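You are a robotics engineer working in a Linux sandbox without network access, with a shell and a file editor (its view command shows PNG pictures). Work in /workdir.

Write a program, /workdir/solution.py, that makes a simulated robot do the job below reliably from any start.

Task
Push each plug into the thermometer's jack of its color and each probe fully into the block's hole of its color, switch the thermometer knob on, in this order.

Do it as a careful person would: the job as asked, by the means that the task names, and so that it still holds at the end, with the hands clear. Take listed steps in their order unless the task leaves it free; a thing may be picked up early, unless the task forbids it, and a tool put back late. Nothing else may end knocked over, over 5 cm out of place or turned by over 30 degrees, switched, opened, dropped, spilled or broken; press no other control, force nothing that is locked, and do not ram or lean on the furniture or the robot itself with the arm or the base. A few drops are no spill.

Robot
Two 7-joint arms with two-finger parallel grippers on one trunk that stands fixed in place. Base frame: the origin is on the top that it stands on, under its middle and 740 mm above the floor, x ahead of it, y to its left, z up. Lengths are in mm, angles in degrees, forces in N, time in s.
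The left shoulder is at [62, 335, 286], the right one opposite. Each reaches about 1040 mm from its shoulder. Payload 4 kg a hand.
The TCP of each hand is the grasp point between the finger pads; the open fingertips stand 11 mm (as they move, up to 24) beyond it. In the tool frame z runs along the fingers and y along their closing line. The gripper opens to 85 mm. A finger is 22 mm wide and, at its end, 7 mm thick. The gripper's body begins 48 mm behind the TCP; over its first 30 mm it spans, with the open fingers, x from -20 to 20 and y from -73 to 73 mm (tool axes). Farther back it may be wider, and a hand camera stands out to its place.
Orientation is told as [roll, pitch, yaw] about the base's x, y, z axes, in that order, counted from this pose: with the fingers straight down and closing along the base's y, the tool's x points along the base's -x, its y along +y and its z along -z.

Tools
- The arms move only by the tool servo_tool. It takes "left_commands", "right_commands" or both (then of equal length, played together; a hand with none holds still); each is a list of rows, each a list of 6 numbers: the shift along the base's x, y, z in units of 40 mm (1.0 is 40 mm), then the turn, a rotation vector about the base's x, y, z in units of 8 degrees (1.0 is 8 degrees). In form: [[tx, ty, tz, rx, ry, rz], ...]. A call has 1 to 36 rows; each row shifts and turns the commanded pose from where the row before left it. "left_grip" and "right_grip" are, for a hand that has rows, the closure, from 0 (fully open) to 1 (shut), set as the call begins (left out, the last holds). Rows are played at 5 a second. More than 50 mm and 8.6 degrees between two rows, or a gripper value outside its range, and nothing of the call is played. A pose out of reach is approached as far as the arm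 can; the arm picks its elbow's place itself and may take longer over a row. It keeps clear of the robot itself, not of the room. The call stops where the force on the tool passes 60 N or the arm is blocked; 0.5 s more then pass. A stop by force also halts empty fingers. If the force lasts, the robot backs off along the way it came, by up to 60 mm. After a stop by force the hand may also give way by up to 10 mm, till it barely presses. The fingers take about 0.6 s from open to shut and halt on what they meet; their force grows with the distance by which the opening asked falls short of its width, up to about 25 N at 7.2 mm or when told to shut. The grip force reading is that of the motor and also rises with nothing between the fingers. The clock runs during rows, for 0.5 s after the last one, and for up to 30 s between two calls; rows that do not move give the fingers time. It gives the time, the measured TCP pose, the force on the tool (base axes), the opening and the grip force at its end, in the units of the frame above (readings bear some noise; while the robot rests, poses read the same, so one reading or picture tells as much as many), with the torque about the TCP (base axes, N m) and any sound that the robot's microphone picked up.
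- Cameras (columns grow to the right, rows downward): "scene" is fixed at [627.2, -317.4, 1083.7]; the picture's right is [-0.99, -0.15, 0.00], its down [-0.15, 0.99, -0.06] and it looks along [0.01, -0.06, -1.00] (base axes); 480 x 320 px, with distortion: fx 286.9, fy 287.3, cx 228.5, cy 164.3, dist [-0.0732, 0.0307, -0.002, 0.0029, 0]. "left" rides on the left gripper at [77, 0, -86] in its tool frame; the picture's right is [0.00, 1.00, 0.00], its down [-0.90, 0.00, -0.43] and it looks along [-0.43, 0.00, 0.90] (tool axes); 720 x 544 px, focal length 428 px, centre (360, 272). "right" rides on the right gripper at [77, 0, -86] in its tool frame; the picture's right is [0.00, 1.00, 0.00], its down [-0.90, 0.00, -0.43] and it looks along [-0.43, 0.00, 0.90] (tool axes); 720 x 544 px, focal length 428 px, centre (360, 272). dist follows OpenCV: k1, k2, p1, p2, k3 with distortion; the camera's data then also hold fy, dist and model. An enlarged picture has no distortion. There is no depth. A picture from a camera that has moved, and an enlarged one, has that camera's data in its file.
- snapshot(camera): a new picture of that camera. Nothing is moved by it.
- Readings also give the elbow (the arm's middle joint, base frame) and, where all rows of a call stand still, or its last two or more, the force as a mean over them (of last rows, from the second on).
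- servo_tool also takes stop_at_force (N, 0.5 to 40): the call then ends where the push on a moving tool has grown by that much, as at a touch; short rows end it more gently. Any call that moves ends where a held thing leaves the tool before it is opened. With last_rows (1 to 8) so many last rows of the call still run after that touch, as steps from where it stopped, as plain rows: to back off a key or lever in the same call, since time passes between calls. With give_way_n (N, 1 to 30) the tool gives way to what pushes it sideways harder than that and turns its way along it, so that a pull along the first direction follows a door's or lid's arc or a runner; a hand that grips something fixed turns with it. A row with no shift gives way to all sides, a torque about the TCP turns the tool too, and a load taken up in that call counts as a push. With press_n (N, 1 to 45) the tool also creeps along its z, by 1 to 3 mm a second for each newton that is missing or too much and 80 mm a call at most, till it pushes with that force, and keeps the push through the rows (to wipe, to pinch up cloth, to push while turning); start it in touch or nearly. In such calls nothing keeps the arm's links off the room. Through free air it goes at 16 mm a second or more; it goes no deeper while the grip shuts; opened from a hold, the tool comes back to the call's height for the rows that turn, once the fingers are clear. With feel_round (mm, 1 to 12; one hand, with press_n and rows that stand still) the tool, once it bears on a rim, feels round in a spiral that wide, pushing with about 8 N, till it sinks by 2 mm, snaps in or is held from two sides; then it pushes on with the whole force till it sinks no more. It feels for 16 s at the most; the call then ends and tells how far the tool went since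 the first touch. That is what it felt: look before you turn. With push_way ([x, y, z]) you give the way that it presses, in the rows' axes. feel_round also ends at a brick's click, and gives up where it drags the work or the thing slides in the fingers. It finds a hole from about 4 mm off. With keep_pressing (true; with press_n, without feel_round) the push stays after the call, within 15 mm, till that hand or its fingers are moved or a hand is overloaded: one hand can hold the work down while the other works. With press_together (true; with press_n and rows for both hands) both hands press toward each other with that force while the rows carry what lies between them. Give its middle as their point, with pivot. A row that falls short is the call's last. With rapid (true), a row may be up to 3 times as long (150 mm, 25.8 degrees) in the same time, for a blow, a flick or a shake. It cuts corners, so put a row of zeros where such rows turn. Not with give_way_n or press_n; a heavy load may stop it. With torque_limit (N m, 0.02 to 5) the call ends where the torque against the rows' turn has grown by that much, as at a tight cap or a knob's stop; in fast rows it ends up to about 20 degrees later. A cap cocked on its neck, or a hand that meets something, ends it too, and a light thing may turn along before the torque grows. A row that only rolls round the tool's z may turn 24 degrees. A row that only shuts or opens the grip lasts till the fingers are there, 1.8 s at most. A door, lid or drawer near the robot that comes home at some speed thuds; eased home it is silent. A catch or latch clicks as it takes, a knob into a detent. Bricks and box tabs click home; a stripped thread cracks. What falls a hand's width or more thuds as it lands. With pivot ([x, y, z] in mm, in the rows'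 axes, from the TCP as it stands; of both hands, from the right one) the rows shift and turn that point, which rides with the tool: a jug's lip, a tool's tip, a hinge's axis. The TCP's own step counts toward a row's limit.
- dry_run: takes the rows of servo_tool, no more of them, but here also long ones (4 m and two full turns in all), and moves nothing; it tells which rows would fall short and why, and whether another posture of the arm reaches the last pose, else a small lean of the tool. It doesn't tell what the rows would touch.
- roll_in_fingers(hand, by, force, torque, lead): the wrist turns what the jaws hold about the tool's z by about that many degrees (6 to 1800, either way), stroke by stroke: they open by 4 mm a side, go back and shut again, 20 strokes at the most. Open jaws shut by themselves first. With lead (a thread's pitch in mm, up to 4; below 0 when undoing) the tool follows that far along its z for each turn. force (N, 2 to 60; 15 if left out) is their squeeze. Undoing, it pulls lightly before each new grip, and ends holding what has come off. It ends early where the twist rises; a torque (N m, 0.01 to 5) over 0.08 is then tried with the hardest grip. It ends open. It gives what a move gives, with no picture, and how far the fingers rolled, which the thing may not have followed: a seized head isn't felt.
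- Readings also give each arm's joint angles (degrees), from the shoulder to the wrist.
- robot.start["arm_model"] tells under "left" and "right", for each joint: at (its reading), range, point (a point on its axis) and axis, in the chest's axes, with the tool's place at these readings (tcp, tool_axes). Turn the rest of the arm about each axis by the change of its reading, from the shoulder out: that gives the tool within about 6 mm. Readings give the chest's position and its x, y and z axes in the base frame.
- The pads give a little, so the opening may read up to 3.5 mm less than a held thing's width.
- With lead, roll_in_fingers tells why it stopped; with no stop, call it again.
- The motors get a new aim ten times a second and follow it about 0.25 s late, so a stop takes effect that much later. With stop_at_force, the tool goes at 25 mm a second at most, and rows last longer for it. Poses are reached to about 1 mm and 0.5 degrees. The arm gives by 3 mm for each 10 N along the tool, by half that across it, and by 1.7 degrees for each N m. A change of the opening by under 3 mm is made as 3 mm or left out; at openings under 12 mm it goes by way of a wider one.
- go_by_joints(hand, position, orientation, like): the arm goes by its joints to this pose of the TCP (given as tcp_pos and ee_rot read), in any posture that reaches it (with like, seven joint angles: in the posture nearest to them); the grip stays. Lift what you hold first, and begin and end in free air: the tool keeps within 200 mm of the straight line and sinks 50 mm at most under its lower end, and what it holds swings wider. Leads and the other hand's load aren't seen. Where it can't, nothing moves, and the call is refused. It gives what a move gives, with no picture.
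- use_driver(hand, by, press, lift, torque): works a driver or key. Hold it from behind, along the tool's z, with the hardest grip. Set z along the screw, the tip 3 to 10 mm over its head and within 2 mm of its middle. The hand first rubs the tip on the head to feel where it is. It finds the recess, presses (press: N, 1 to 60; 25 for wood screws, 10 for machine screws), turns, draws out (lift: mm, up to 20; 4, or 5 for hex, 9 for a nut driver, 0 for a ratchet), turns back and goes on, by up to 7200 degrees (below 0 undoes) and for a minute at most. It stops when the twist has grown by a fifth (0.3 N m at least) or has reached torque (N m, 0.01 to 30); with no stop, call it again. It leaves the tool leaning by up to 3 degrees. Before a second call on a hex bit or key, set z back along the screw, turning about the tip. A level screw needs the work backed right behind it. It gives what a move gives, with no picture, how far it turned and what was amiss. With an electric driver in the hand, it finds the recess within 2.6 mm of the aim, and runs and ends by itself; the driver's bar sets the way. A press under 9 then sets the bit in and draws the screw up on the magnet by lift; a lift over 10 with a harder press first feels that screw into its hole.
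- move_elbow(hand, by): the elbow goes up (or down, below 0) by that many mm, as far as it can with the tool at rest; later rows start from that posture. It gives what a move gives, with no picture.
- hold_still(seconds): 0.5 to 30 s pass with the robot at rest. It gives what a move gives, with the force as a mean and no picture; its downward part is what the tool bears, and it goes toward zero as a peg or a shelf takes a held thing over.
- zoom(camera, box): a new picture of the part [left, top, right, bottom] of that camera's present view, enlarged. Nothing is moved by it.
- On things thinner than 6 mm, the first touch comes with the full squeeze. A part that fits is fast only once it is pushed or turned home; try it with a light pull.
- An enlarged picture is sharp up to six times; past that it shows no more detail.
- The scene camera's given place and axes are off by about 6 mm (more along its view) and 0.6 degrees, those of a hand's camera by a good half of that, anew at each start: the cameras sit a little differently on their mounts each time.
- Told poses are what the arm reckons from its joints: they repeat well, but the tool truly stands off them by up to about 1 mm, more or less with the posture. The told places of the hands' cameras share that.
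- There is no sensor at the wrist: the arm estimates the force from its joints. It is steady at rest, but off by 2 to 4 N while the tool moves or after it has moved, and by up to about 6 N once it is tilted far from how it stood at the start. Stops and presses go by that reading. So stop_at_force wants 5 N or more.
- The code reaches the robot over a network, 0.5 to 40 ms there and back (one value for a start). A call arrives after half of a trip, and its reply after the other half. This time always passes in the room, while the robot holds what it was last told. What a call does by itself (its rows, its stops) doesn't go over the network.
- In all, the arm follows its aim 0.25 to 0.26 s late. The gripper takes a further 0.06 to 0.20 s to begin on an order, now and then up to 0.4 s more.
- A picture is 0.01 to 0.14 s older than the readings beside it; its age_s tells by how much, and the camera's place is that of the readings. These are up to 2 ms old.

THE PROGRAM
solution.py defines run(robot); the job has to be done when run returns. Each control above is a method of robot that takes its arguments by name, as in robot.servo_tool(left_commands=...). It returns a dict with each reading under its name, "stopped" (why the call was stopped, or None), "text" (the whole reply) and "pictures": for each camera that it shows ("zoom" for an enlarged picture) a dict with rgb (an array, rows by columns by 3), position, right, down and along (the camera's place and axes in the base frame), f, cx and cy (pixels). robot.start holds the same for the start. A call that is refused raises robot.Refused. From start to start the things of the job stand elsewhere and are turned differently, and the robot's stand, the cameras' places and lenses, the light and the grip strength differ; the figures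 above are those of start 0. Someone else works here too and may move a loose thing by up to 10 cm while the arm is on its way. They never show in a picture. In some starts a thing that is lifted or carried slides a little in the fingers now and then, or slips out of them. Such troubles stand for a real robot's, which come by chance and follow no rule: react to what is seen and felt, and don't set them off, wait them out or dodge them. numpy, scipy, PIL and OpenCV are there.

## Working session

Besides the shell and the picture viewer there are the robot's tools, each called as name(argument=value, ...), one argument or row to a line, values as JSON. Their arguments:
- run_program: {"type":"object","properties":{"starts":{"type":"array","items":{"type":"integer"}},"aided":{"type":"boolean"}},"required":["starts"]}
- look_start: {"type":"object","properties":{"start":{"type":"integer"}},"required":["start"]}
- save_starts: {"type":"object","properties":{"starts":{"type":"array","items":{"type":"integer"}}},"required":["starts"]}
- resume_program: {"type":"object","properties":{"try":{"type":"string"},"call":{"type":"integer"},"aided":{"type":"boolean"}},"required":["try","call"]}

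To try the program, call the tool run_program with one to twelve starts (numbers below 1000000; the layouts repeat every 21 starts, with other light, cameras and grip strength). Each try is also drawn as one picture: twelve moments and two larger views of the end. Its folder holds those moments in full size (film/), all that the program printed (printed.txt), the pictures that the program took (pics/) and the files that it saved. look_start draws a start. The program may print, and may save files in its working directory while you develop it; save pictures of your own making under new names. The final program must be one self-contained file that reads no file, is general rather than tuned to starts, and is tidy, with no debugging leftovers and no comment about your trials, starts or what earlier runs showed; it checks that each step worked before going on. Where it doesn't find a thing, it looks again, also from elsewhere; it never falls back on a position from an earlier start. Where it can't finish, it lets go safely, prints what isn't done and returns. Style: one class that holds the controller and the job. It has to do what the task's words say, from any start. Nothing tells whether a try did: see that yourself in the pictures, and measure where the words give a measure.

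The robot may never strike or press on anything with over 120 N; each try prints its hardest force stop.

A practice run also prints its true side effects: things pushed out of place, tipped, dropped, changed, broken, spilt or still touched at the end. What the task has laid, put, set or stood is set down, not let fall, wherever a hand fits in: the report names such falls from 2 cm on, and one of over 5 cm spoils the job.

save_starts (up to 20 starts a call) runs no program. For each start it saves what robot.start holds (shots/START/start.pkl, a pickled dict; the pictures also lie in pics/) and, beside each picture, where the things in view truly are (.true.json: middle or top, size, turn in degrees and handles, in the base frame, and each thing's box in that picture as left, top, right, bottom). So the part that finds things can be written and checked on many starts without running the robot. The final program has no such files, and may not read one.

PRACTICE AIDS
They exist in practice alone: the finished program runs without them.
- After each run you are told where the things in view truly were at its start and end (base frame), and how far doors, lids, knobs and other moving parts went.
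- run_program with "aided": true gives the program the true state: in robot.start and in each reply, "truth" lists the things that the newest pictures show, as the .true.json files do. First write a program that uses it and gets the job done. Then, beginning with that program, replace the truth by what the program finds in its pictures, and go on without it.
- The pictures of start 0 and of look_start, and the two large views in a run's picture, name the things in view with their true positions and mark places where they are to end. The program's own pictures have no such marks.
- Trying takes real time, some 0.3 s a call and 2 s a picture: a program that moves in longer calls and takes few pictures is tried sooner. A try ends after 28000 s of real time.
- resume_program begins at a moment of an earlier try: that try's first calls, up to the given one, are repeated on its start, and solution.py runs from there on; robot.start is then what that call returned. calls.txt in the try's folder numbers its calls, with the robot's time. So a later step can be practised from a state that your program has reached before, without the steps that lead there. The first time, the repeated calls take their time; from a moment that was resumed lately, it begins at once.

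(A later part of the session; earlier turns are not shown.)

```bash
cd /workdir && cmp solution.py tmp/job.py && cp solution.py tmp/final_059.py && cp -r src tmp/src_067; ls runs/059_start265 runs/059_start265/film; ls runs/059_start265/pics | wc -l; ls runs/059_start265/pics | tail -8; cat tmp/raw.py; cat tmp/mk2.py; cat src/z_dev.py
```

```text
runs/059_start265:
calls.txt
film
film.png
pics
printed.txt
solution.py

runs/059_start265/film:
00_0s.png
01_57s.png
02_93s.png
03_147s.png
04_233s.png
05_324s.png
06_501s.png
07_655s.png
08_809s.png
09_997s.png
10_1167s.png
11_1368s.png
356
863_right.json
863_right.png
866_right.json
866_right.png
868_right.json
868_right.png
870_right.json
870_right.png
# raw.py scale cols run:n,n ...
import sys,cv2,numpy as np
from pv import pic
s,c=float(sys.argv[1]),int(sys.argv[2]); ims=[]
for a in sys.argv[3:]:
    r,ns=a.split(':')
    for n in ns.split(','):
        im=cv2.imread(pic(r,int(n))); im=(255*(im/255.)**0.75).astype(np.uint8); im=cv2.resize(im,(int(720*s),int(544*s)),interpolation=cv2.INTER_AREA); cv2.putText(im,f'{r[9:]}:{n}',(3,14),0,0.5,(0,255,255),1); ims.append(im)
while len(ims)%c: ims.append(ims[0]*0)
cv2.imwrite('tmp/a.png',np.vstack([np.hstack(ims[i:i+c]) for i in range(0,len(ims),c)]))
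# mk2.py run n u v "code" ... : dev build that resumes with the state whose place is nearest the hand
import sys,pickle,os,glob
A=sys.argv[1:]; cases=[]
for run,n,u,v,code in zip(*[iter(A)]*5):
    k=max(k for k in (int(f.split('_')[-1][:-4]) for f in glob.glob(f'runs/{run}/state_*.pkl')) if k<=int(n))
    s=pickle.load(open(f'runs/{run}/state_{k:03d}.pkl','rb')); s={k:s[k] for k in('mount','offsets','racks','seated','table','span','from_right','home','sources','slants') if k in s}
    u,v=float(u),float(v); cases.append((((u+v)/2**.5,(v-u)/2**.5),pickle.dumps(s),code))
os.system('./build.sh x_one.py >/dev/null')
open('solution.py','a').write(f'''
CASES={cases!r}
HELD=None
def _two(self):
    global STATE,CODE
    _,STATE,CODE=min(CASES,key=lambda c:np.linalg.norm(self.tcp[:2]-c[0]))
    _one(self)
ThermometerJob.run=_two
''')


# ---------------- dev wrapper
import time, functools, traceback, pickle
np.set_printoptions(precision=1, suppress=True, linewidth=220)
_U=np.array([1,-1,0])/2**.5;_V=np.array([1,1,0])/2**.5
def _uv(p): p=np.asarray(p,float); return np.array([p@_U,p@_V,p[2]])
_f=open('log.txt','w')
def LOG(*a): print(*a,file=_f,flush=True)
def _fmt(x):
    if isinstance(x,Record):
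        d=vars(x)
        if 'axis' in d: return '<%s %s c=%s hd=%.0f sl=%.0f%s>'%(x.colour,x.kind,_uv(x.centre),ThermometerJob.wrap(ThermometerJob.bearing(x.axis)+45),np.degrees(np.arcsin(np.clip(x.axis[2],-1,1))),' m=%.2f'%x.misfit if 'misfit' in d else '')
        if 'lean' in d: return '<grip %d %d %d r%d cost %.0f>'%(x.lean,x.twist,x.slide,x.roll,d.get('cost',-1))
        if 'rays' in d: return '<view %s>'%d.get('n')
        if 'order' in d: return '<rack %s %s %.1f>'%(x.kind,_uv(x.centre),x.yaw+45)
    if isinstance(x,(tuple,list)): return '('+','.join(map(_fmt,x))+')'
    if isinstance(x,np.ndarray) and x.shape==(3,): return str(_uv(x))
    if isinstance(x,float): return '%.2f'%x
    return str(x)
class _Robot:
    def __init__(s,r): s.r=r; s.n=0; s.start=r.start; s.Refused=r.Refused; s.truth={}
    def __getattr__(s,name):
        def call(**k):
            s.n+=1
            try: out=getattr(s.r,name)(**k)
            except s.r.Refused as e: LOG('    #%d REFUSED'%s.n,name,str(e)[:160]); raise
            for t in out.get('truth') or []: s.truth[t['name']]=t
            if 'right_tcp_pos' in out:
                kk={a:(len(b) if 'commands' in a else round(b,2) if isinstance(b,float) else b) for a,b in k.items()}
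                LOG('    #%d t=%.0f'%(s.n,out['t']),name[:5],*['%s=%s'%(a.replace('right_','')[:7],b) for a,b in kk.items()],_uv(out['right_tcp_pos']),'q',np.round(out['right_joint angles']).astype(int),'F',_uv(out.get('right_mean force',out['right_force'])),'w',out['right_grip_width'],(out['stopped'] or '')[:90],*[l for l in out['text'].split('\n') if 'heard' in l])
            else: LOG('    #%d'%s.n,name,k.get('camera'))
            return out
        return call
def _wrap(name):
    f=getattr(ThermometerJob,name)
    @functools.wraps(f)
    def g(self,*a,**k):
        if name in _ENTER: LOG('>',name,_fmt(a))
        try: r=f(self,*a,**k)
        except ThermometerJob.Setback as e:
            if not hasattr(e,'logged'): LOG('!!',name,e); e.logged=1
            raise
        if name in('look','look_closely'):
            r.n=self.robot.n; self._last=r.tool; LOG('  held',_fmt(self.held and self.in_room(self.held,r.tool))) if name!='look' else 0
            pickle.dump(dict(tcp=self.tcp,axes=self.axes,opening=self.opening,mount=self.mount,offsets=self.offsets,joints=self.joints,hinges=self.hinges,held=self.held,racks=dict(self.racks),seated=set(self.seated),home=set(self.home),sources=dict(self.sources),slants=dict(self.slants),table=self.table,span=self.span,from_right=set(self.from_right),loose=dict(self.loose),truth=dict(self.robot.truth)),open('state_%03d.pkl'%r.n,'wb'))
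        elif name in _EXIT:
            LOG('<',name,_fmt(r))
            p=r[0] if name=='inspect' else r
            if isinstance(p,Record) and hasattr(p,'axis'):
                t=self.robot.truth.get(p.colour+' '+p.kind)
                if t: LOG('  truth',_uv(t['centre']),'hd',t['yaw']+135,'tilt',t.get('tilt'),'err',_uv(p.centre-p.axis*(2 if p.kind=='plug' else 30)-t['centre']))
        if name=='touch_top':
            p=self.in_room(self.held,(self.tcp,self.axes)); h=self.held; tc=self._last[0]+self._last[1]@h.centre; ax=self._last[1]@h.axis
            t=self.robot.truth.get(p.colour+' '+p.kind)
            if t: LOG('  touched err',_uv(tc-ax*(2 if p.kind=='plug' else 30)-t['centre']))
        if name=='survey': LOG('mount',self.mount,self.offsets.round(2).tolist(),_fmt(list(self.racks.values())),self.table.yaw)
        if name=='sweep': LOG('loose',_fmt(list(self.loose.values())))
        return r
    setattr(ThermometerJob,name,g)
_ENTER="make_room haul_in lift_clear survey examine park let_go push_on_end turn_part grip_standing take_out check_row clear_socket sweep brush draw_out inspect hover pick lay_down seat install switch_on tow go_home".split()
_EXIT='make_room snagged entangled arch_side draw_out inspect examine push_on_end find_point choose_grip fit_held calibrate find_hole cords_near standing_out find_knob enter hover lead_order'.split()
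for _n in set(_ENTER+_EXIT+['look','look_closely','touch_top']):
    if hasattr(ThermometerJob,_n): _wrap(_n)
def run(robot):
    t=time.time()
    try: ThermometerJob(_Robot(robot)).run()
    except Exception as e: print('ENDED',repr(e)[:80]); LOG(traceback.format_exc())
    print('real %.0f s'%(time.time()-t))
```

View /workdir/runs/059_start265/film.png

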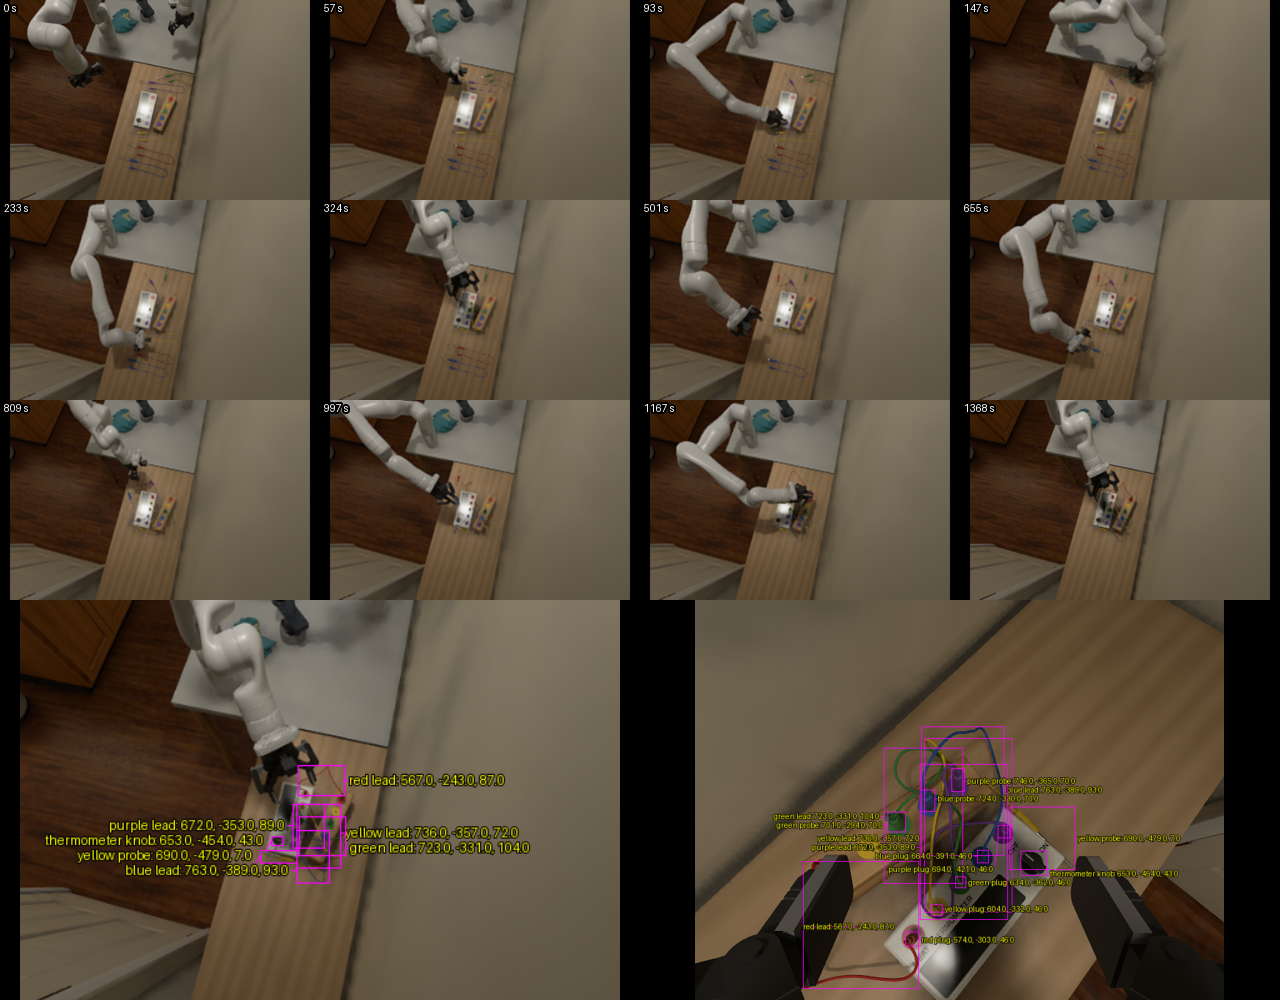

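View /workdir/runs/059_start262/film.png

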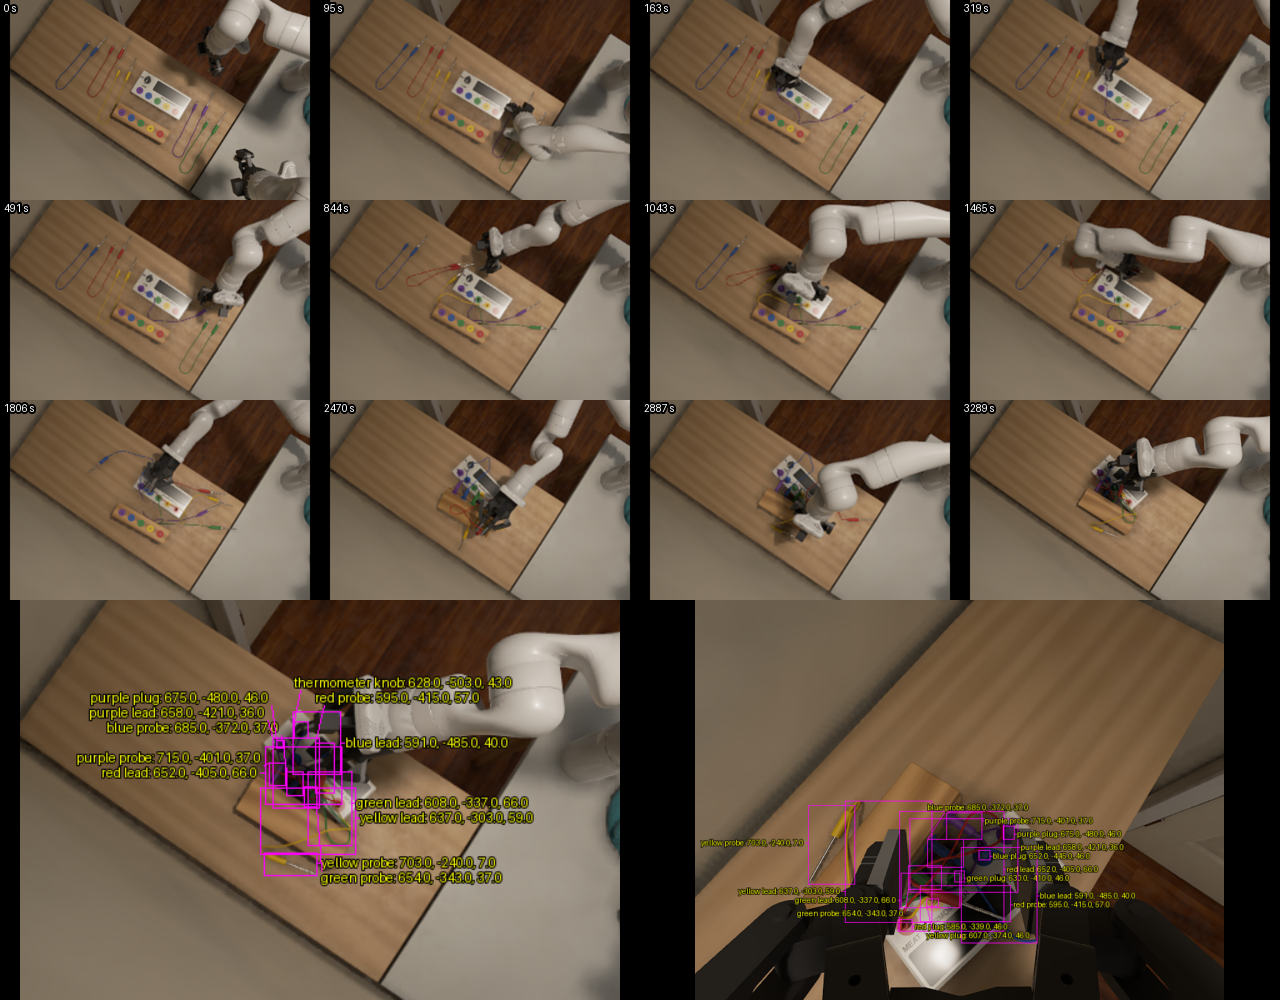

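```bash
cd /workdir; cat tmp/pv.py | head -30; head -c 900 runs/059_start265/calls.txt; echo; wc -l runs/059_start265/calls.txt runs/059_start262/calls.txt; ls runs/059_start265/pics | grep png | tr '\n' ' ' | cut -c1-3000; echo; cat runs/059_start265/pics/870_right.json | head -c 600
```

```text
# pv.py run scale cols n1 n2 ... [crop=x0,y0,x1,y1]: montage of my pictures by my call number
import sys,glob,cv2,numpy as np,os
def pic(run,n):
    st=sorted(glob.glob(f'runs/{run}/state_*.pkl'),key=lambda s:int(s.split('_')[-1][:-4]))
    ps=sorted([p for p in glob.glob(f'runs/{run}/pics/*_right.png')+glob.glob(f'runs/{run}/pics/*_zoom.png') if not os.path.basename(p).startswith('000_')],key=lambda s:int(os.path.basename(s).split('_')[0]))
    k=max(i for i,s in enumerate(st) if int(s.split('_')[-1][:-4])<=int(n)); return ps[k-len(st)]
if __name__=='__main__':
    a=sys.argv[1:]; crop=[x for x in a if x.startswith('crop=')]; a=[x for x in a if x not in crop]
    run,scale,cols=a[0],float(a[1]),int(a[2]); ims=[]
    if os.path.exists('tmp/a.png'): os.remove('tmp/a.png')
    for n in a[3:]:
        if ':' in n: run,n=n.split(':')
        im=cv2.imread(pic(run,n))
        if crop: x0,y0,x1,y1=map(int,crop[0][5:].split(',')); im=im[y0:y1,x0:x1]
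        im=cv2.resize((255*(im/255.)**0.8).astype(np.uint8),None,fx=scale,fy=scale,interpolation=cv2.INTER_AREA if scale<1 else cv2.INTER_CUBIC)
        cv2.putText(im,f'{run[4:]}:{n}',(3,12),0,0.45,(0,255,255),1); ims.append(im)
    while len(ims)%cols: ims.append(ims[0]*0)
    cv2.imwrite('tmp/a.png',np.vstack([np.hstack(ims[i:i+cols]) for i in range(0,len(ims),cols)]))
1 2.0 s go_by_joints
2 8.9 s servo_tool
3 8.9 s snapshot
4 12.1 s servo_tool
5 12.2 s snapshot
6 14.8 s servo_tool
7 14.8 s snapshot
8 19.3 s servo_tool
9 19.3 s snapshot
10 21.7 s servo_tool
11 22.5 s servo_tool
12 23.6 s move_elbow
13 26.9 s go_by_joints
14 30.0 s servo_tool
15 30.1 s snapshot
16 31.5 s servo_tool
17 34.8 s servo_tool
18 37.5 s servo_tool
19 37.5 s snapshot
20 41.2 s servo_tool
21 41.3 s snapshot
22 43.2 s servo_tool
23 46.0 s servo_tool
24 46.0 s snapshot
25 49.3 s servo_tool
26 49.3 s snapshot
27 52.1 s servo_tool
28 52.1 s snapshot
29 54.2 s servo_tool
30 54.2 s snapshot
31 56.6 s servo_tool
32 59.6 s servo_tool
33 59.7 s snapshot
34 61.6 s servo_tool
35 62.7 s servo_tool
36 64.7 s servo_tool
37 66.8 s servo_tool
38 68.2 s servo_tool
39 68.2 s snapshot
40 72.2 s servo_tool
41 72.3 s snapshot
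42 74.8 s servo_tool
43 74.8 s snapshot
44 76.3 s servo_tool
45 78.2 s serv
  809 runs/059_start265/calls.txt
 1817 runs/059_start262/calls.txt
 2626 total
000_left.png 000_right.png 000_scene.png 004_right.png 006_right.png 009_right.png 011_right.png 019_right.png 024_right.png 027_right.png 030_right.png 033_right.png 035_right.png 037_right.png 041_right.png 049_right.png 051_right.png 054_right.png 077_right.png 096_right.png 099_right.png 102_right.png 104_right.png 106_right.png 110_right.png 117_right.png 120_right.png 122_right.png 143_right.png 161_right.png 164_right.png 166_right.png 169_right.png 171_right.png 174_right.png 182_right.png 189_right.png 193_right.png 199_right.png 201_right.png 204_right.png 222_right.png 242_right.png 245_right.png 247_right.png 249_right.png 251_right.png 254_right.png 257_right.png 263_right.png 275_right.png 278_right.png 284_right.png 287_right.png 289_right.png 307_right.png 324_right.png 326_right.png 328_right.png 331_right.png 338_right.png 346_right.png 349_right.png 351_right.png 353_right.png 357_right.png 360_right.png 363_right.png 366_right.png 368_right.png 371_right.png 378_right.png 389_right.png 392_right.png 399_right.png 401_right.png 403_right.png 422_right.png 439_right.png 441_right.png 444_right.png 447_right.png 453_right.png 463_right.png 467_right.png 470_right.png 473_right.png 481_right.png 484_right.png 486_right.png 488_right.png 493_zoom.png 510_right.png 526_right.png 529_right.png 533_right.png 536_right.png 543_right.png 550_right.png 554_right.png 560_right.png 562_right.png 564_right.png 566_right.png 571_zoom.png 587_right.png 602_right.png 617_right.png 631_right.png 634_right.png 636_right.png 639_right.png 645_right.png 648_right.png 650_right.png 652_right.png 657_zoom.png 673_right.png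 689_right.png 692_right.png 694_right.png 696_right.png 698_right.png 702_right.png 704_right.png 706_right.png 709_right.png 712_right.png 714_right.png 716_right.png 719_right.png 722_right.png 724_right.png 726_right.png 729_right.png 732_right.png 734_right.png 737_right.png 743_right.png 745_right.png 747_right.png 749_right.png 755_zoom.png 769_right.png 776_right.png 779_right.png 795_right.png 799_right.png 801_right.png 803_right.png 805_right.png 808_right.png 810_right.png 812_right.png 815_right.png 818_right.png 820_right.png 822_right.png 824_right.png 827_right.png 829_right.png 831_right.png 835_right.png 838_right.png 840_right.png 842_right.png 844_right.png 847_right.png 849_right.png 851_right.png 854_right.png 857_right.png 859_right.png 861_right.png 863_right.png 866_right.png 868_right.png 870_right.png 

{"position": [495.1, -565.8, 309.9], "right": [0.9959, 0.0906, -0.0001], "down": [0.0891, -0.98, -0.1783], "along": [-0.0163, 0.1776, -0.9839], "f": 428.1, "cx": 360.0, "cy": 272.0, "age_s": 0.078}
```

```bash
cd /workdir; sed -n 1,62p src/c_see.py; sed -n 167,327p src/c_see.py
```

```text
    # ------------------------------------------------------------------ pictures

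    def view_of(self, picture):
        """A picture with its camera, a soft mask for each colour and the fingers' shadow."""
        rgb = cv2.GaussianBlur(picture["rgb"].astype(np.float32), (0, 0), 0.7) + 6
        red, blue = np.log(rgb[..., 0] / rgb[..., 1]), np.log(rgb[..., 2] / rgb[..., 1])
        wood = np.clip((0.35 * red - 0.6 * blue) / 0.4825, 0, 1)
        vivid = np.hypot(red - 0.35 * wood, blue + 0.6 * wood)
        hue = np.degrees(np.arctan2(blue + 0.3, red - 0.2))
        masks = {name: np.clip((vivid / level - 0.3) / 0.7, 0, 1)
                 * (np.abs(self.wrap(hue - middle)) < width)
                 for name, (middle, width, level) in self.COLOURS.items()}
        rows, columns = np.indices(red.shape) + 0.5
        rays = self.unit(np.dstack([columns - picture["cx"], rows - picture["cy"],
                                    np.full(red.shape, picture["f"])]))
        told = np.stack([picture[name] for name in ("right", "down", "along")], 1)
        view = Record(rgb=np.sqrt(rgb), shade=np.log(rgb.mean(2)), masks=masks, rays=rays,
                      f=picture["f"], middle=np.array([picture["cx"], picture["cy"]]) - 0.5,
                      told=(np.array(picture["position"]), told), hinges=self.hinges,
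                      tool=(self.tcp, self.axes))
        view.origin, view.axes = self.mounted(view, self.mount, self.offsets)
        in_tool = rays @ (self.axes.T @ view.axes).T
        origin = (view.origin - self.tcp) @ self.axes
        hidden = np.zeros(red.shape, bool)
        for face in (12.0, 4.0, -4.0, -12.0):
            reach = (face - origin[0]) / np.minimum(in_tool[..., 0], -1e-3)
            y, z = (origin[k] + reach * in_tool[..., k] for k in (1, 2))
            beside, behind = np.abs(y) - self.opening / 2, self.finger_reach(self.opening) - z
            hidden |= (behind > -1) & (beside > -0.7) & ((beside < 17) | (behind > 32 + face))
        view.open = (~hidden).astype(np.float32)
        return view

    @staticmethod
    def finger_reach(opening):
        """How far the fingertips stand beyond the TCP."""
        return float(np.interp(opening, [12, 34, 60, 85], [24, 23.3, 19, 11]))

    def mounted(self, view, mount, offsets):
        """The camera's place and axes, corrected for the joints and for how it sits on its mount."""
        origin, axes = self.corrected(view.told, view.hinges, offsets)
        return origin + axes @ mount[:3], axes @ Rotation.from_rotvec(mount[3:], degrees=True).as_matrix()

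    @staticmethod
    def project(view, points):
        local = (points - view.origin) @ view.axes
        return view.f * local[..., :2] / np.maximum(local[..., 2:], 1.0) + view.middle

    def sample(self, view, image, points):
        """The image's values at a two-dimensional array of points in the room."""
        pixels = np.clip(self.project(view, points), -9, 9999).astype(np.float32)
        return cv2.remap(image, pixels[..., 0], pixels[..., 1], cv2.INTER_LINEAR)

    def plane_grid(self, centre, half, step=1.0, yaw=0.0):
        """A level square of points; columns run along `yaw` and rows to its left."""
        span = np.arange(-half, half + step / 2, step)
        return (centre + span[None, :, None] * self.heading(yaw)
                + span[:, None, None] * self.heading(yaw + 90))

    @staticmethod
    def on_level(origin, rays, height):
        return origin + rays * ((height - origin[2]) / np.minimum(rays[..., 2:], -1e-3))

    # ------------------------------------------------------------------ plugs and probes

    def outside(self, origin, rays, part, pin=False):
        """How far each ray passes outside a part's coloured outline, or that of its pin."""
        size = self.PARTS[part.kind]
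        offset, cos = origin - part.centre, rays @ part.axis
        sin = np.sqrt(np.maximum(1 - cos ** 2, 1e-6))
        across = np.abs(rays @ np.cross(part.axis, offset)) / sin
        along = (offset @ part.axis - cos * (rays @ offset)) / sin
        end, wide = size.half, 0.65 * size.radius
        pieces = [(self.POINT - end - size.pin, -end, 2.0), (1.2 - end - size.pin, -end, 0.5)] if pin else [
            (-end, end, size.radius), (end, end + 3, wide), (end + 3, end + 6, wide / 2 + 1.2),
            (end + 6, end + 10, 2.5), (end + 10, end + 14, 1.6)]
        return np.min([np.maximum(across - radius,
                                  np.abs(along - (low + high) / 2 * sin) - (high - low) / 2 * sin
                                  - np.abs(cos) * np.sqrt(np.maximum(radius ** 2 - across ** 2, 0)))
                       for low, high, radius in pieces], 0)

    def patch(self, view, part, margin, racks_hide):
        """The pixels round a part that nothing hides: their rays and colour values."""
        distance = np.linalg.norm(part.centre - view.origin)
        x, y = self.project(view, part.centre).astype(int)
        half, stride = int((40 + margin) * 1.5 * view.f / distance), max(1, int(0.6 * view.f / distance))
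        window = np.s_[max(y - half, 0):max(y + half, 0):stride, max(x - half, 0):max(x + half, 0):stride]
        rays = view.rays[window].reshape(-1, 3) @ view.axes.T
        values = view.masks[part.colour][window].ravel()
        others = sum(mask[window] for name, mask in view.masks.items() if name != part.colour)
        keep = ((view.open[window] - others).ravel() > 0.6) & (self.outside(view.origin, rays, part) < margin)
        for rack in self.racks.values():
            on_top = self.on_level(view.origin, rays, rack.top)
            keep &= np.linalg.norm(on_top - self.socket(rack, part.colour), axis=1) > self.DISC_RADIUS + 1
            if racks_hide and part.centre[2] < rack.top:
                keep &= ~self.within(rack, on_top) | (values > 0.5)
        return Record(origin=view.origin, rays=rays[keep], pixel=distance / view.f, stride=stride, values=values[keep])

    def fit_outline(self, views, shape, spread):
        """Fits shape(x), a part, to its colour in the views; x stays within about `spread` of 0.

        The part comes back with its misfit (0 is perfect), the share of it that was in view and
        the share of it in which its colour was missing. Given several views, it may be partly
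        hidden behind a rack.
        """
        x, several = np.zeros(len(spread)), len(views) > 1
        for blur in (1.5, 0.0):
            patches = [self.patch(view, shape(x), 3 + 3 * blur, several) for view in views]

            def cover(patch, part):
                gap = self.outside(patch.origin, patch.rays, part) + self.THINNING.get(part.colour, 0) * patch.pixel
                return 0.5 - 0.5 * np.tanh(gap / (2 * max(blur, 0.55 * patch.pixel)))

            def errors(x):
                part = shape(x)
                return np.concatenate([(cover(p, part) - p.values) * p.pixel * p.stride for p in patches]
                                      + [0.5 * x / spread])

            x = least_squares(errors, x, max_nfev=20, xtol=1e-3, ftol=1e-4, method="lm").x
        part = shape(x)
        patches = [self.patch(view, part, 5, several) for view in views]
        models = [cover(patch, part) for patch in patches]
        areas = [model.sum() * (patch.pixel * patch.stride) ** 2 for model, patch in zip(models, patches)]
        telling = [(model, patch.values) for model, patch, area in zip(models, patches, areas) if area >= max(areas) / 3]
        part.misfit = max(float(np.sum((model - values) ** 2) + 1) / (model.sum() + 1) for model, values in telling)
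        part.missing = max(float(model @ (1 - values) + 1) / (model.sum() + 1) for model, values in telling)
        half = self.PARTS[part.kind].half
        line = part.centre + np.linspace(-half - 3, half + 14, 12)[None, :, None] * part.axis
        part.seen = min(float(self.sample(view, view.open, line).mean()) for view in views)
        return part

    def fit_lying(self, views, part, free):
        """Refines a part's pose; its height and slope are `free` only with two views or more."""
        yaw, slope = self.bearing(part.axis), np.degrees(np.arcsin(part.axis[2]))

        def shape(x):
            rise = np.radians(slope + x[4])
            return Record(colour=part.colour, kind=part.kind, centre=part.centre + x[:3],
                          axis=self.heading(yaw + x[3]) * np.cos(rise) + UP * np.sin(rise))

        spread = np.array([20, 20, 10, 40, 20] if free else [20, 20, 0.05, 40, 0.1])
        return self.fit_outline(views, shape, spread)

    def fit_anyhow(self, views, part):
        """A part fitted to several views: lying as given, or else raised and sloping."""
        flat, guesses = self.fit_lying(views, part, False), [part]
        if flat.misfit > 0.3:
            ray = (views[0].origin - part.centre) / (views[0].origin - part.centre)[2]
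            guesses += [Record(colour=part.colour, kind=part.kind, centre=part.centre + rise * ray,
                               axis=self.unit(self.heading(self.bearing(part.axis)) + slope * UP))
                        for rise, slope in product((-15, 0, 15, 30, 50, 70, 90), (-0.6, 0, 0.6))]
        size = self.PARTS[part.kind]
        raised = [fit for fit in (self.fit_lying(views, guess, True) for guess in guesses)
                  if fit.centre[2] > size.radius + size.half * abs(fit.axis[2]) - 2 and fit.misfit < flat.misfit - 0.04]
        best = min([flat] + raised, key=lambda fit: fit.misfit)
        if part.kind == "probe" and best.misfit > 0.3 and flat.missing < 0.15 and abs(flat.axis[2]) < 0.05:
            return self.fit_needle(views[0], flat) or best
        return best

    def fit_needle(self, view, part):
        """A lying probe set right by its grey needle, for when its body merges with its plug or cord.
        None if no needle shows."""
        warm, own = np.log(view.rgb[..., 0] / view.rgb[..., 2]), view.masks[part.colour]
        plain = view.open * (sum(view.masks.values()) < 0.3)
        centres, best = self.plane_grid(part.centre, 16).reshape(-1, 1, 3), (0.0,)
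        for yaw in range(0, 360, 2):
            axis, across = self.heading(yaw), self.heading(yaw + 90)
            body = centres + np.array([a * axis + b * across for a, b in product((-18, -6, 6, 18), (-5, 5))])
            needle = centres - np.outer(np.arange(24, 87, 4), axis)
            grey, left, right = (self.sample(view, warm, needle + side * across) for side in (0, 4.5, -4.5))
            line = np.clip((np.minimum(left, right) - grey) / 0.2, 0, 1) * self.sample(view, plain, needle)
            score = line.mean(1) * self.sample(view, own, body).mean(1)
            best = max(best, (score.max(), yaw, score.argmax()))
        if best[0] > 0.6:
            return Record(**{**vars(part), "centre": centres[best[2], 0], "axis": self.heading(best[1]), "merged": True})

    def within(self, rack, points, margin=0.0):
        """Whether points lie over a rack."""
        offset = points - rack.centre
        behind = offset @ self.heading(rack.yaw + 90)
        return ((np.abs(offset @ self.heading(rack.yaw)) < self.RACK_HALF + margin)
                & (behind > -rack.front - margin) & (behind < rack.back + margin))

    def seated_part(self, colour, kind):
        centre = self.socket(self.racks[kind], colour) + self.PARTS[kind].half * UP
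        return Record(colour=colour, kind=kind, centre=centre, axis=UP)

    def find_parts(self, view, colour, limit=0.25):
        """The plugs and probes of a colour that lie loose in the view and fit within a limit,
        best fit first."""
        rays = view.rays @ view.axes.T
        mask = (view.masks[colour] * view.open > 0.45) & (rays[..., 2] < -0.25)
        for kind, rack in self.racks.items():
            on_top = self.on_level(view.origin, rays[mask], rack.top)
            loose = np.linalg.norm(on_top - self.socket(rack, colour), axis=1) > self.DISC_RADIUS + 2
            if (colour, kind) in self.seated:
                loose &= self.outside(view.origin, rays[mask], self.seated_part(colour, kind)) > 2.5
            mask[mask] = loose
        mask = cv2.morphologyEx(mask.astype(np.uint8), cv2.MORPH_CLOSE, np.ones((3, 3), np.uint8))
        pixel = (view.origin[2] - 6) / np.maximum(-rays[..., 2], 0.25) / view.f
        width = cv2.distanceTransform(mask, cv2.DIST_L2, 5) * pixel
        count, labels = cv2.connectedComponents((width > 3.9).astype(np.uint8))
        found = []
        for label in range(1, count):
            blob = rays[labels == label]
            floor = 0.0
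            for rack in self.racks.values():
                if self.within(rack, self.on_level(view.origin, blob.mean(0), rack.top + 6)):
                    floor = rack.top
            points = self.on_level(view.origin, blob, floor + 6.5)
            centre = points.mean(0)
            inward = (centre - self.table.front) @ self.table.inward
            if (len(points) < 8 or width[labels == label].max() > (11 if limit < 1 else 16)
                    or not -15 < inward < self.TABLE_DEPTH + 15 or np.ptp(points, axis=0).max() > 80):
                continue
            axis = np.linalg.eigh(np.cov(points.T))[1][:, 2]
            guesses = [Record(colour=colour, kind=kind, axis=self.heading(self.bearing(axis) + flip),
                              centre=np.array([*centre[:2], floor + size.radius]))
                       for (kind, size), flip in product(self.PARTS.items(), (0, 180))
                       if (colour, kind) not in self.seated]
            fits = [self.fit_lying([view], guess, False) for guess in guesses]
            found += sorted((fit for fit in fits if fit.seen > 0.95), key=lambda fit: fit.misfit)[:1]
        return sorted((part for part in found if part.misfit < limit), key=lambda part: part.misfit)
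```

```bash
cd /workdir; cat > tmp/mm.py <<'E'
# mm.py run scale cols n n n ... [crop=..] : montage by picture number
import sys,cv2,numpy as np,glob,os
a=sys.argv[1:]; crop=[x for x in a if x.startswith('crop=')]; a=[x for x in a if x not in crop]
run,s,c=a[0],float(a[1]),int(a[2]); ims=[]
for n in a[3:]:
    im=cv2.imread(glob.glob(f'runs/{run}/pics/{int(n):03d}_*.png')[0]); im=cv2.resize(im,(720,544))
    if crop: x0,y0,x1,y1=map(int,crop[0][5:].split(',')); im=im[y0:y1,x0:x1]
    im=(255*(im/255.)**0.75).astype(np.uint8); im=cv2.resize(im,None,fx=s,fy=s,interpolation=cv2.INTER_AREA if s<1 else cv2.INTER_CUBIC); cv2.putText(im,n,(3,14),0,0.5,(0,255,255),1); ims.append(im)
while len(ims)%c: ims.append(ims[0]*0)
cv2.imwrite('tmp/a.png',np.vstack([np.hstack(ims[i:i+c]) for i in range(0,len(ims),c)]))
E
python3 tmp/mm.py 059_start265 0.6 3 245 275 346 357 360 363 692 694 696 698 702 704; cp tmp/a.png tmp/b.png
ls runs/059_start262/pics | grep png | sed 's/_right.png//;s/.png//' | sort -n | awk '$1+0>1150' | tr '\n' ' '; grep -n . runs/059_start262/calls.txt | awk -F'[: ]' '$3>2100 && $3<2500 && $5!="servo_tool"{printf "%s@%d ",$2,$3}'
```

```text
1154 1170 1173 1175 1178 1184 1186 1188 1190 1195_zoom 1209 1224 1239 1242 1244 1247 1254 1256 1258 1260 1265_zoom 1279 1295 1297 1299 1301 1304 1306 1309 1316 1318 1320 1322 1324 1326 1328 1330 1340 1342 1344 1346 1349 1351 1353 1355 1357 1359 1361 1363 1365 1367 1369 1371 1373 1375 1377 1379 1381 1383 1385 1388 1390 1392 1394 1397 1399 1401 1404 1410 1416 1418 1420 1423 1426 1429 1432 1438 1440 1442 1444 1446 1448 1450 1453 1455 1464 1466 1468 1471 1475 1478 1481 1488 1490 1492 1494 1496 1498 1500 1502 1513 1515 1517 1520 1525 1528 1531 1534 1540 1542 1544 1546 1548 1550 1552 1554 1568 1570 1572 1574 1577 1579 1581 1583 1585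 1587 1589 1591 1593 1595 1598 1600 1603 1606 1610 1612 1614 1616 1619 1621 1623 1625 1627 1629 1631 1633 1636 1638 1641 1647 1649 1651 1653 1655 1657 1659 1661 1663 1672 1674 1676 1678 1681 1683 1686 1694 1696 1698 1700 1702 1704 1706 1708 1710 1720 1722 1724 1726 1729 1732 1734 1737 1739 1742 1744 1746 1748 1751 1753 1755 1759 1762 1766 1768 1770 1772 1775 1777 1779 1781 1783 1785 1787 1789 1791 1794 1796 1798 1801 1804 1808 1810 1812 1814 1817 1819 1822 1829 1831 1833 1835 1837 1839 1841 1843 1855 1857 1859 1861 1864 1866 1869 1875 1877 1879 1881 1883 1885 1172@2117 1175@2121 1177@2125 1180@2131 1187@2140 1189@2145 1191@2146 1193@2149 1198@2157 1212@2178 1228@2201 1230@2203 1232@2207 1234@2209 1237@2212 1239@2215 1242@2222 1248@2230 1250@2236 1252@2238 1254@2240 1256@2242 1258@2245 1260@2248 1262@2250 1272@2270 1274@2272 1276@2276 1278@2278 1281@2281 1283@2285 1285@2287 1287@2290 1289@2295 1291@2298 1293@2301 1295@2305 1297@2307 1299@2310 1301@2315 1303@2318 1305@2321 1307@2324 1309@2327 1311@2330 1313@2335 1315@2338 1317@2341 1319@2344 1321@2347 1323@2351 1325@2355 1328@2371 1330@2375 1332@2379 1335@2389 1341@2397 1347@2413 1349@2416 1351@2419 1354@2426 1357@2429 1360@2436 1363@2443 1369@2451 1371@2456 1373@2458 1375@2460 1377@2462 1379@2465 1381@2467 1383@2470 1385@2474 1394@2496 1396@2498 
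```

View /workdir/tmp/b.png

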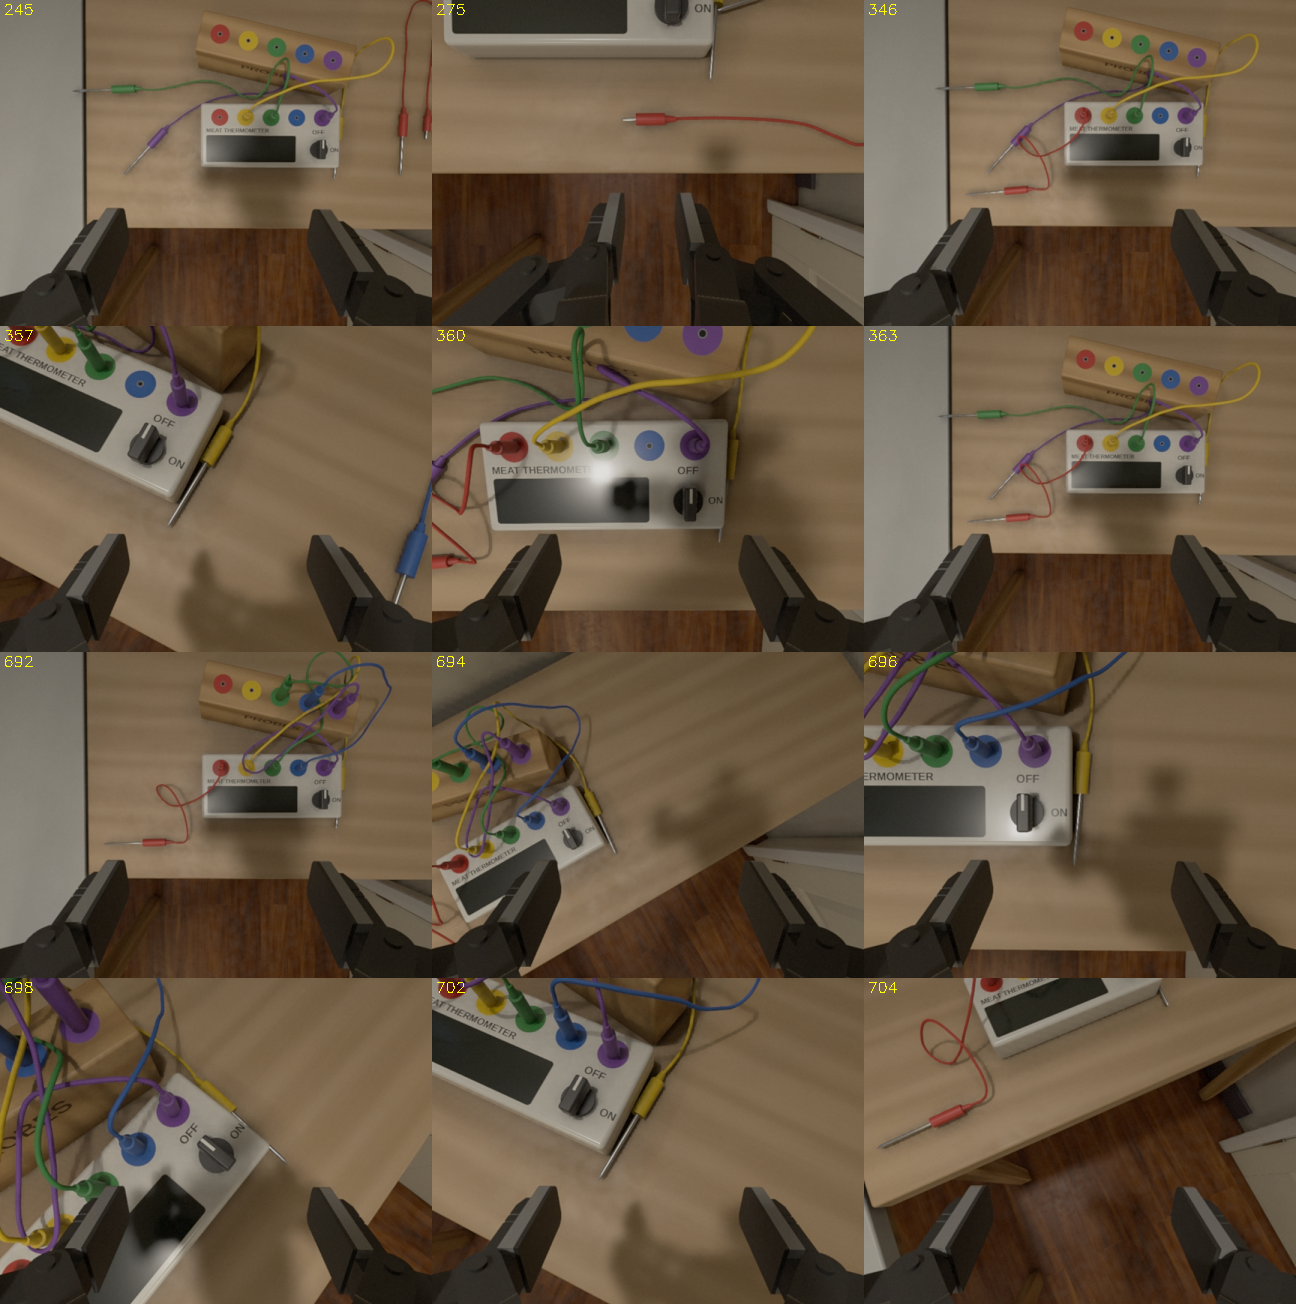

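```bash
cd /workdir; python3 tmp/mm.py 059_start262 0.45 4 1170 1173 1175 1178 1184 1188 1209 1239 1242 1244 1247 1254 1256 1279 1295 1297 1299 1301 1304 1306 1309 1316 1318 1320; awk '$1>=1196 && $1<=1262{printf "%s@%d%s ",$1,$2,($4=="servo_tool"?"":substr($4,1,4))}' runs/059_start262/calls.txt
```

```text
1196@2156 1197@2157 1198@2157zoom 1199@2158 1200@2160 1201@2163 1202@2165 1203@2167 1204@2168 1205@2170 1206@2172 1207@2173 1208@2174 1209@2175 1210@2176 1211@2178 1212@2178snap 1213@2180 1214@2181 1215@2182 1216@2185 1217@2187 1218@2188 1219@2189 1220@2190 1221@2192 1222@2193 1223@2194 1224@2196 1225@2198 1226@2200 1227@2201 1228@2201snap 1229@2203 1230@2203snap 1231@2207 1232@2207snap 1233@2209 1234@2209snap 1235@2210 1236@2212 1237@2212snap 1238@2215 1239@2215snap 1240@2217 1241@2222 1242@2222snap 1243@2224 1244@2225 1245@2227 1246@2229 1247@2230 1248@2230snap 1249@2236 1250@2236snap 1251@2238 1252@2238snap 1253@2240 1254@2240snap 1255@2242 1256@2242snap 1257@2245 1258@2245snap 1259@2248 1260@2248snap 1261@2250 1262@2250snap 
```

View /workdir/tmp/a.png

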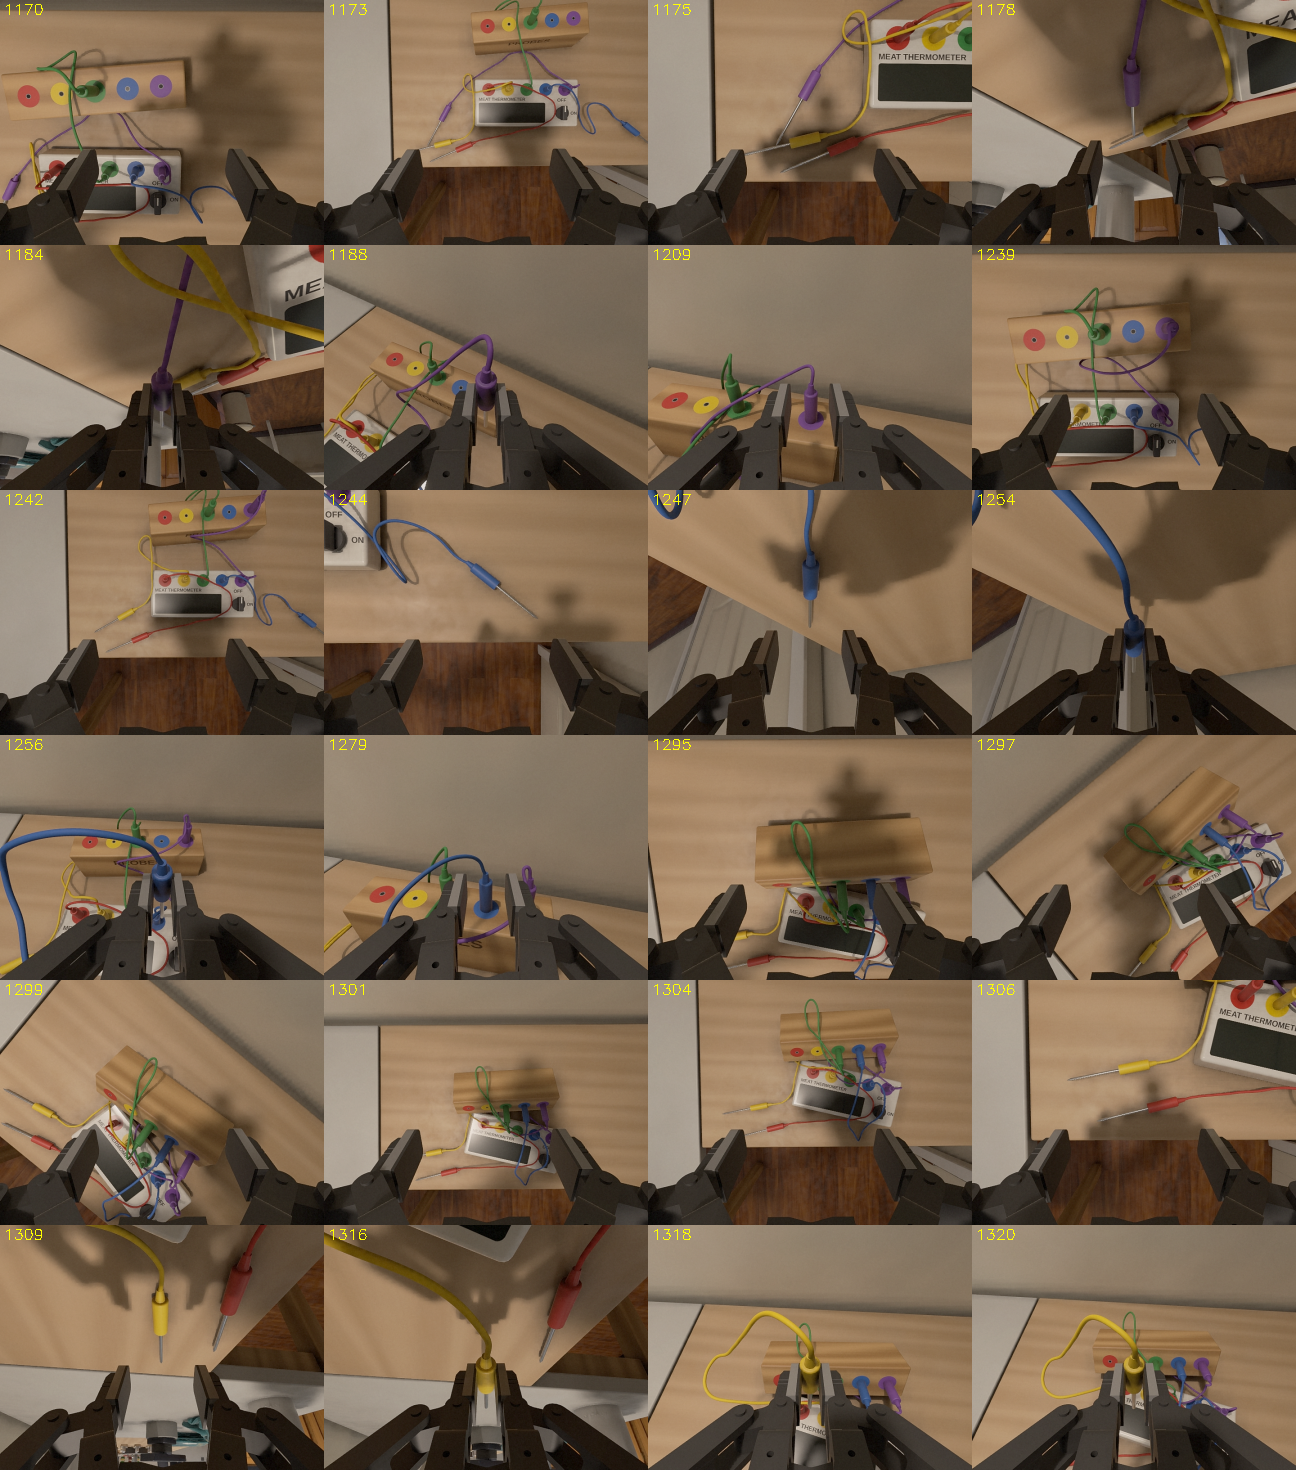

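```bash
cd /workdir; export PYTHONPATH=$PYTHONPATH:tmp; python3 tmp/ev2.py 058_start256 | tail -12 | cut -c1-400; grep -n "install (" runs/058_start256/log.txt | tail -7; cat tmp/rp.py | head -40
```

```text
68 green plug 97 seat snap out=0 felt=-0.3 
127 yellow plug 155 lay(764,62,-0) 169 seat snap out=-0.5 felt=0.1 
199 red plug 226 lay(765,62,-0) 242 seat snap out=0 felt=-0.3 
275 red probe park 297 lay(582,48,25) 
300 yellow probe park 319 lay(518,70,15) 
322 blue plug 343 lay(704,52,150) 359 seat snap out=0 felt=0.1 
389 blue probe park 413 lay(955,95,155) 416 check_row out=-2 out=-1.5 out=-1 out=-2 out=0.5 
419 green probe 434 seat arch-1 pt=-0.,-0. snap out=0.5 felt=0.2 
469 purple probe 490 seat arch-1 pt=0.4,-0.2 snap out=1 felt=0.0 
528 blue probe 549 seat arch-1 561 brush 573 brush pt=0.2,-0.4 snap out=-0.5 felt=0.0 
608 yellow probe 634 seat arch1 pt=-0.3,-1.6 snap out=0 out=-0.5 felt=0.6 
679 red probe 704 seat arch-1 pt=-0.1,0.2 snap out=0 out=0 felt=-0.0 748 check_row out=-0.5 out=-1 out=0.5 out=-0.5 out=1 755 check_row out=-1.5 out=-1 out=-0.5 out=-2 out=0.5 758 switch
316:> install ((red,plug))
510:> install ((blue,plug))
668:> install ((green,probe))
748:> install ((purple,probe))
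841:> install ((blue,probe))
963:> install ((yellow,probe))
1069:> install ((red,probe))
import sys,pickle,json,glob,re; sys.path.insert(0,'/workdir/tmp')
from job import *
from pv import pic
np.set_printoptions(precision=1,suppress=True,linewidth=200)
U=np.array([1,-1,0])/2**.5;V=np.array([1,1,0])/2**.5
def uv(p): p=np.asarray(p,float); return np.array([p@U,p@V,p[2]])
def xy(u,v,z): return U*u+V*v+UP*z
class _R: Refused=KeyError; start=pickle.load(open('/workdir/shots/0/start.pkl','rb'))
import functools
@functools.lru_cache(None)
def joints(run):
    Q={};q=None
    for l in open(f'runs/{run}/log.txt'):
        m=re.search(r' q \[([^]]*)\]',l)
        if m: q=np.array(m[1].split(),float)
        m=re.match(r' +#(\d+) (snap|zoom)',l)
        if m: Q[int(m[1])]=q
    return Q
def states(run): return sorted(int(f.split('_')[-1][:-4]) for f in glob.glob(f'runs/{run}/state_*.pkl'))
def at(run,n,j=None):
    j=j or ThermometerJob(_R)
    s=pickle.load(open(f'runs/{run}/state_{int(n):03d}.pkl','rb')); vars(j).update(s)
    if 'hinges' not in s: j.joints=joints(run)[int(n)]; j.hinges=j.joint_axes(j.joints)
    f=pic(run,n); d=json.load(open(f[:-4]+'.json')); d={k:(np.array(v,float) if isinstance(v,list) else v) for k,v in d.items()}
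    d['rgb']=cv2.imread(f)[:,:,::-1].copy(); v=j.view_of(d); v.raw=d['rgb']
    return j,v
def fmt(x): return '<%s %s %s hd=%.0f sl=%.1f m=%.2f>'%(x.colour,x.kind,uv(x.centre),ThermometerJob.wrap(ThermometerJob.bearing(x.axis)+45),np.degrees(np.arcsin(np.clip(x.axis[2],-1,1))),getattr(x,'misfit',0))
def tru(j,colour,kind):
    t=j.truth.get(colour+' '+kind); return t and 'truth %s hd=%.0f tilt=%s'%(uv(t['centre']),t['yaw']+135,t.get('tilt'))
def mid(p): return uv(p.centre-p.axis*(2 if p.kind=='plug' else 30))
BGR=dict(red=(0,0,255),yellow=(0,255,255),green=(0,255,0),blue=(255,120,0),purple=(255,0,200))
def show(j,v,parts=(),box=None,scale=1,mask=False):
    im=(255*(v.raw[:,:,::-1]/255.)**0.8).astype(np.uint8)
    if mask: im=np.clip(sum(v.masks[k][...,None]*np.array(BGR[k]) for k in BGR)+(1-v.open[...,None])*60,0,255).astype(np.uint8)
    x0,y0,x1,y1=box or (0,0,720,544)
    im=cv2.resize(im[y0:y1,x0:x1],None,fx=scale,fy=scale,interpolation=cv2.INTER_CUBIC)
    rays=(v.rays[y0:y1,x0:x1]@v.axes.T).reshape(-1,3)
    for p in parts:
        for pin in(False,True):
            d=cv2.resize(j.outside(v.origin,rays,p,pin).reshape(y1-y0,x1-x0),im.shape[1::-1])
```

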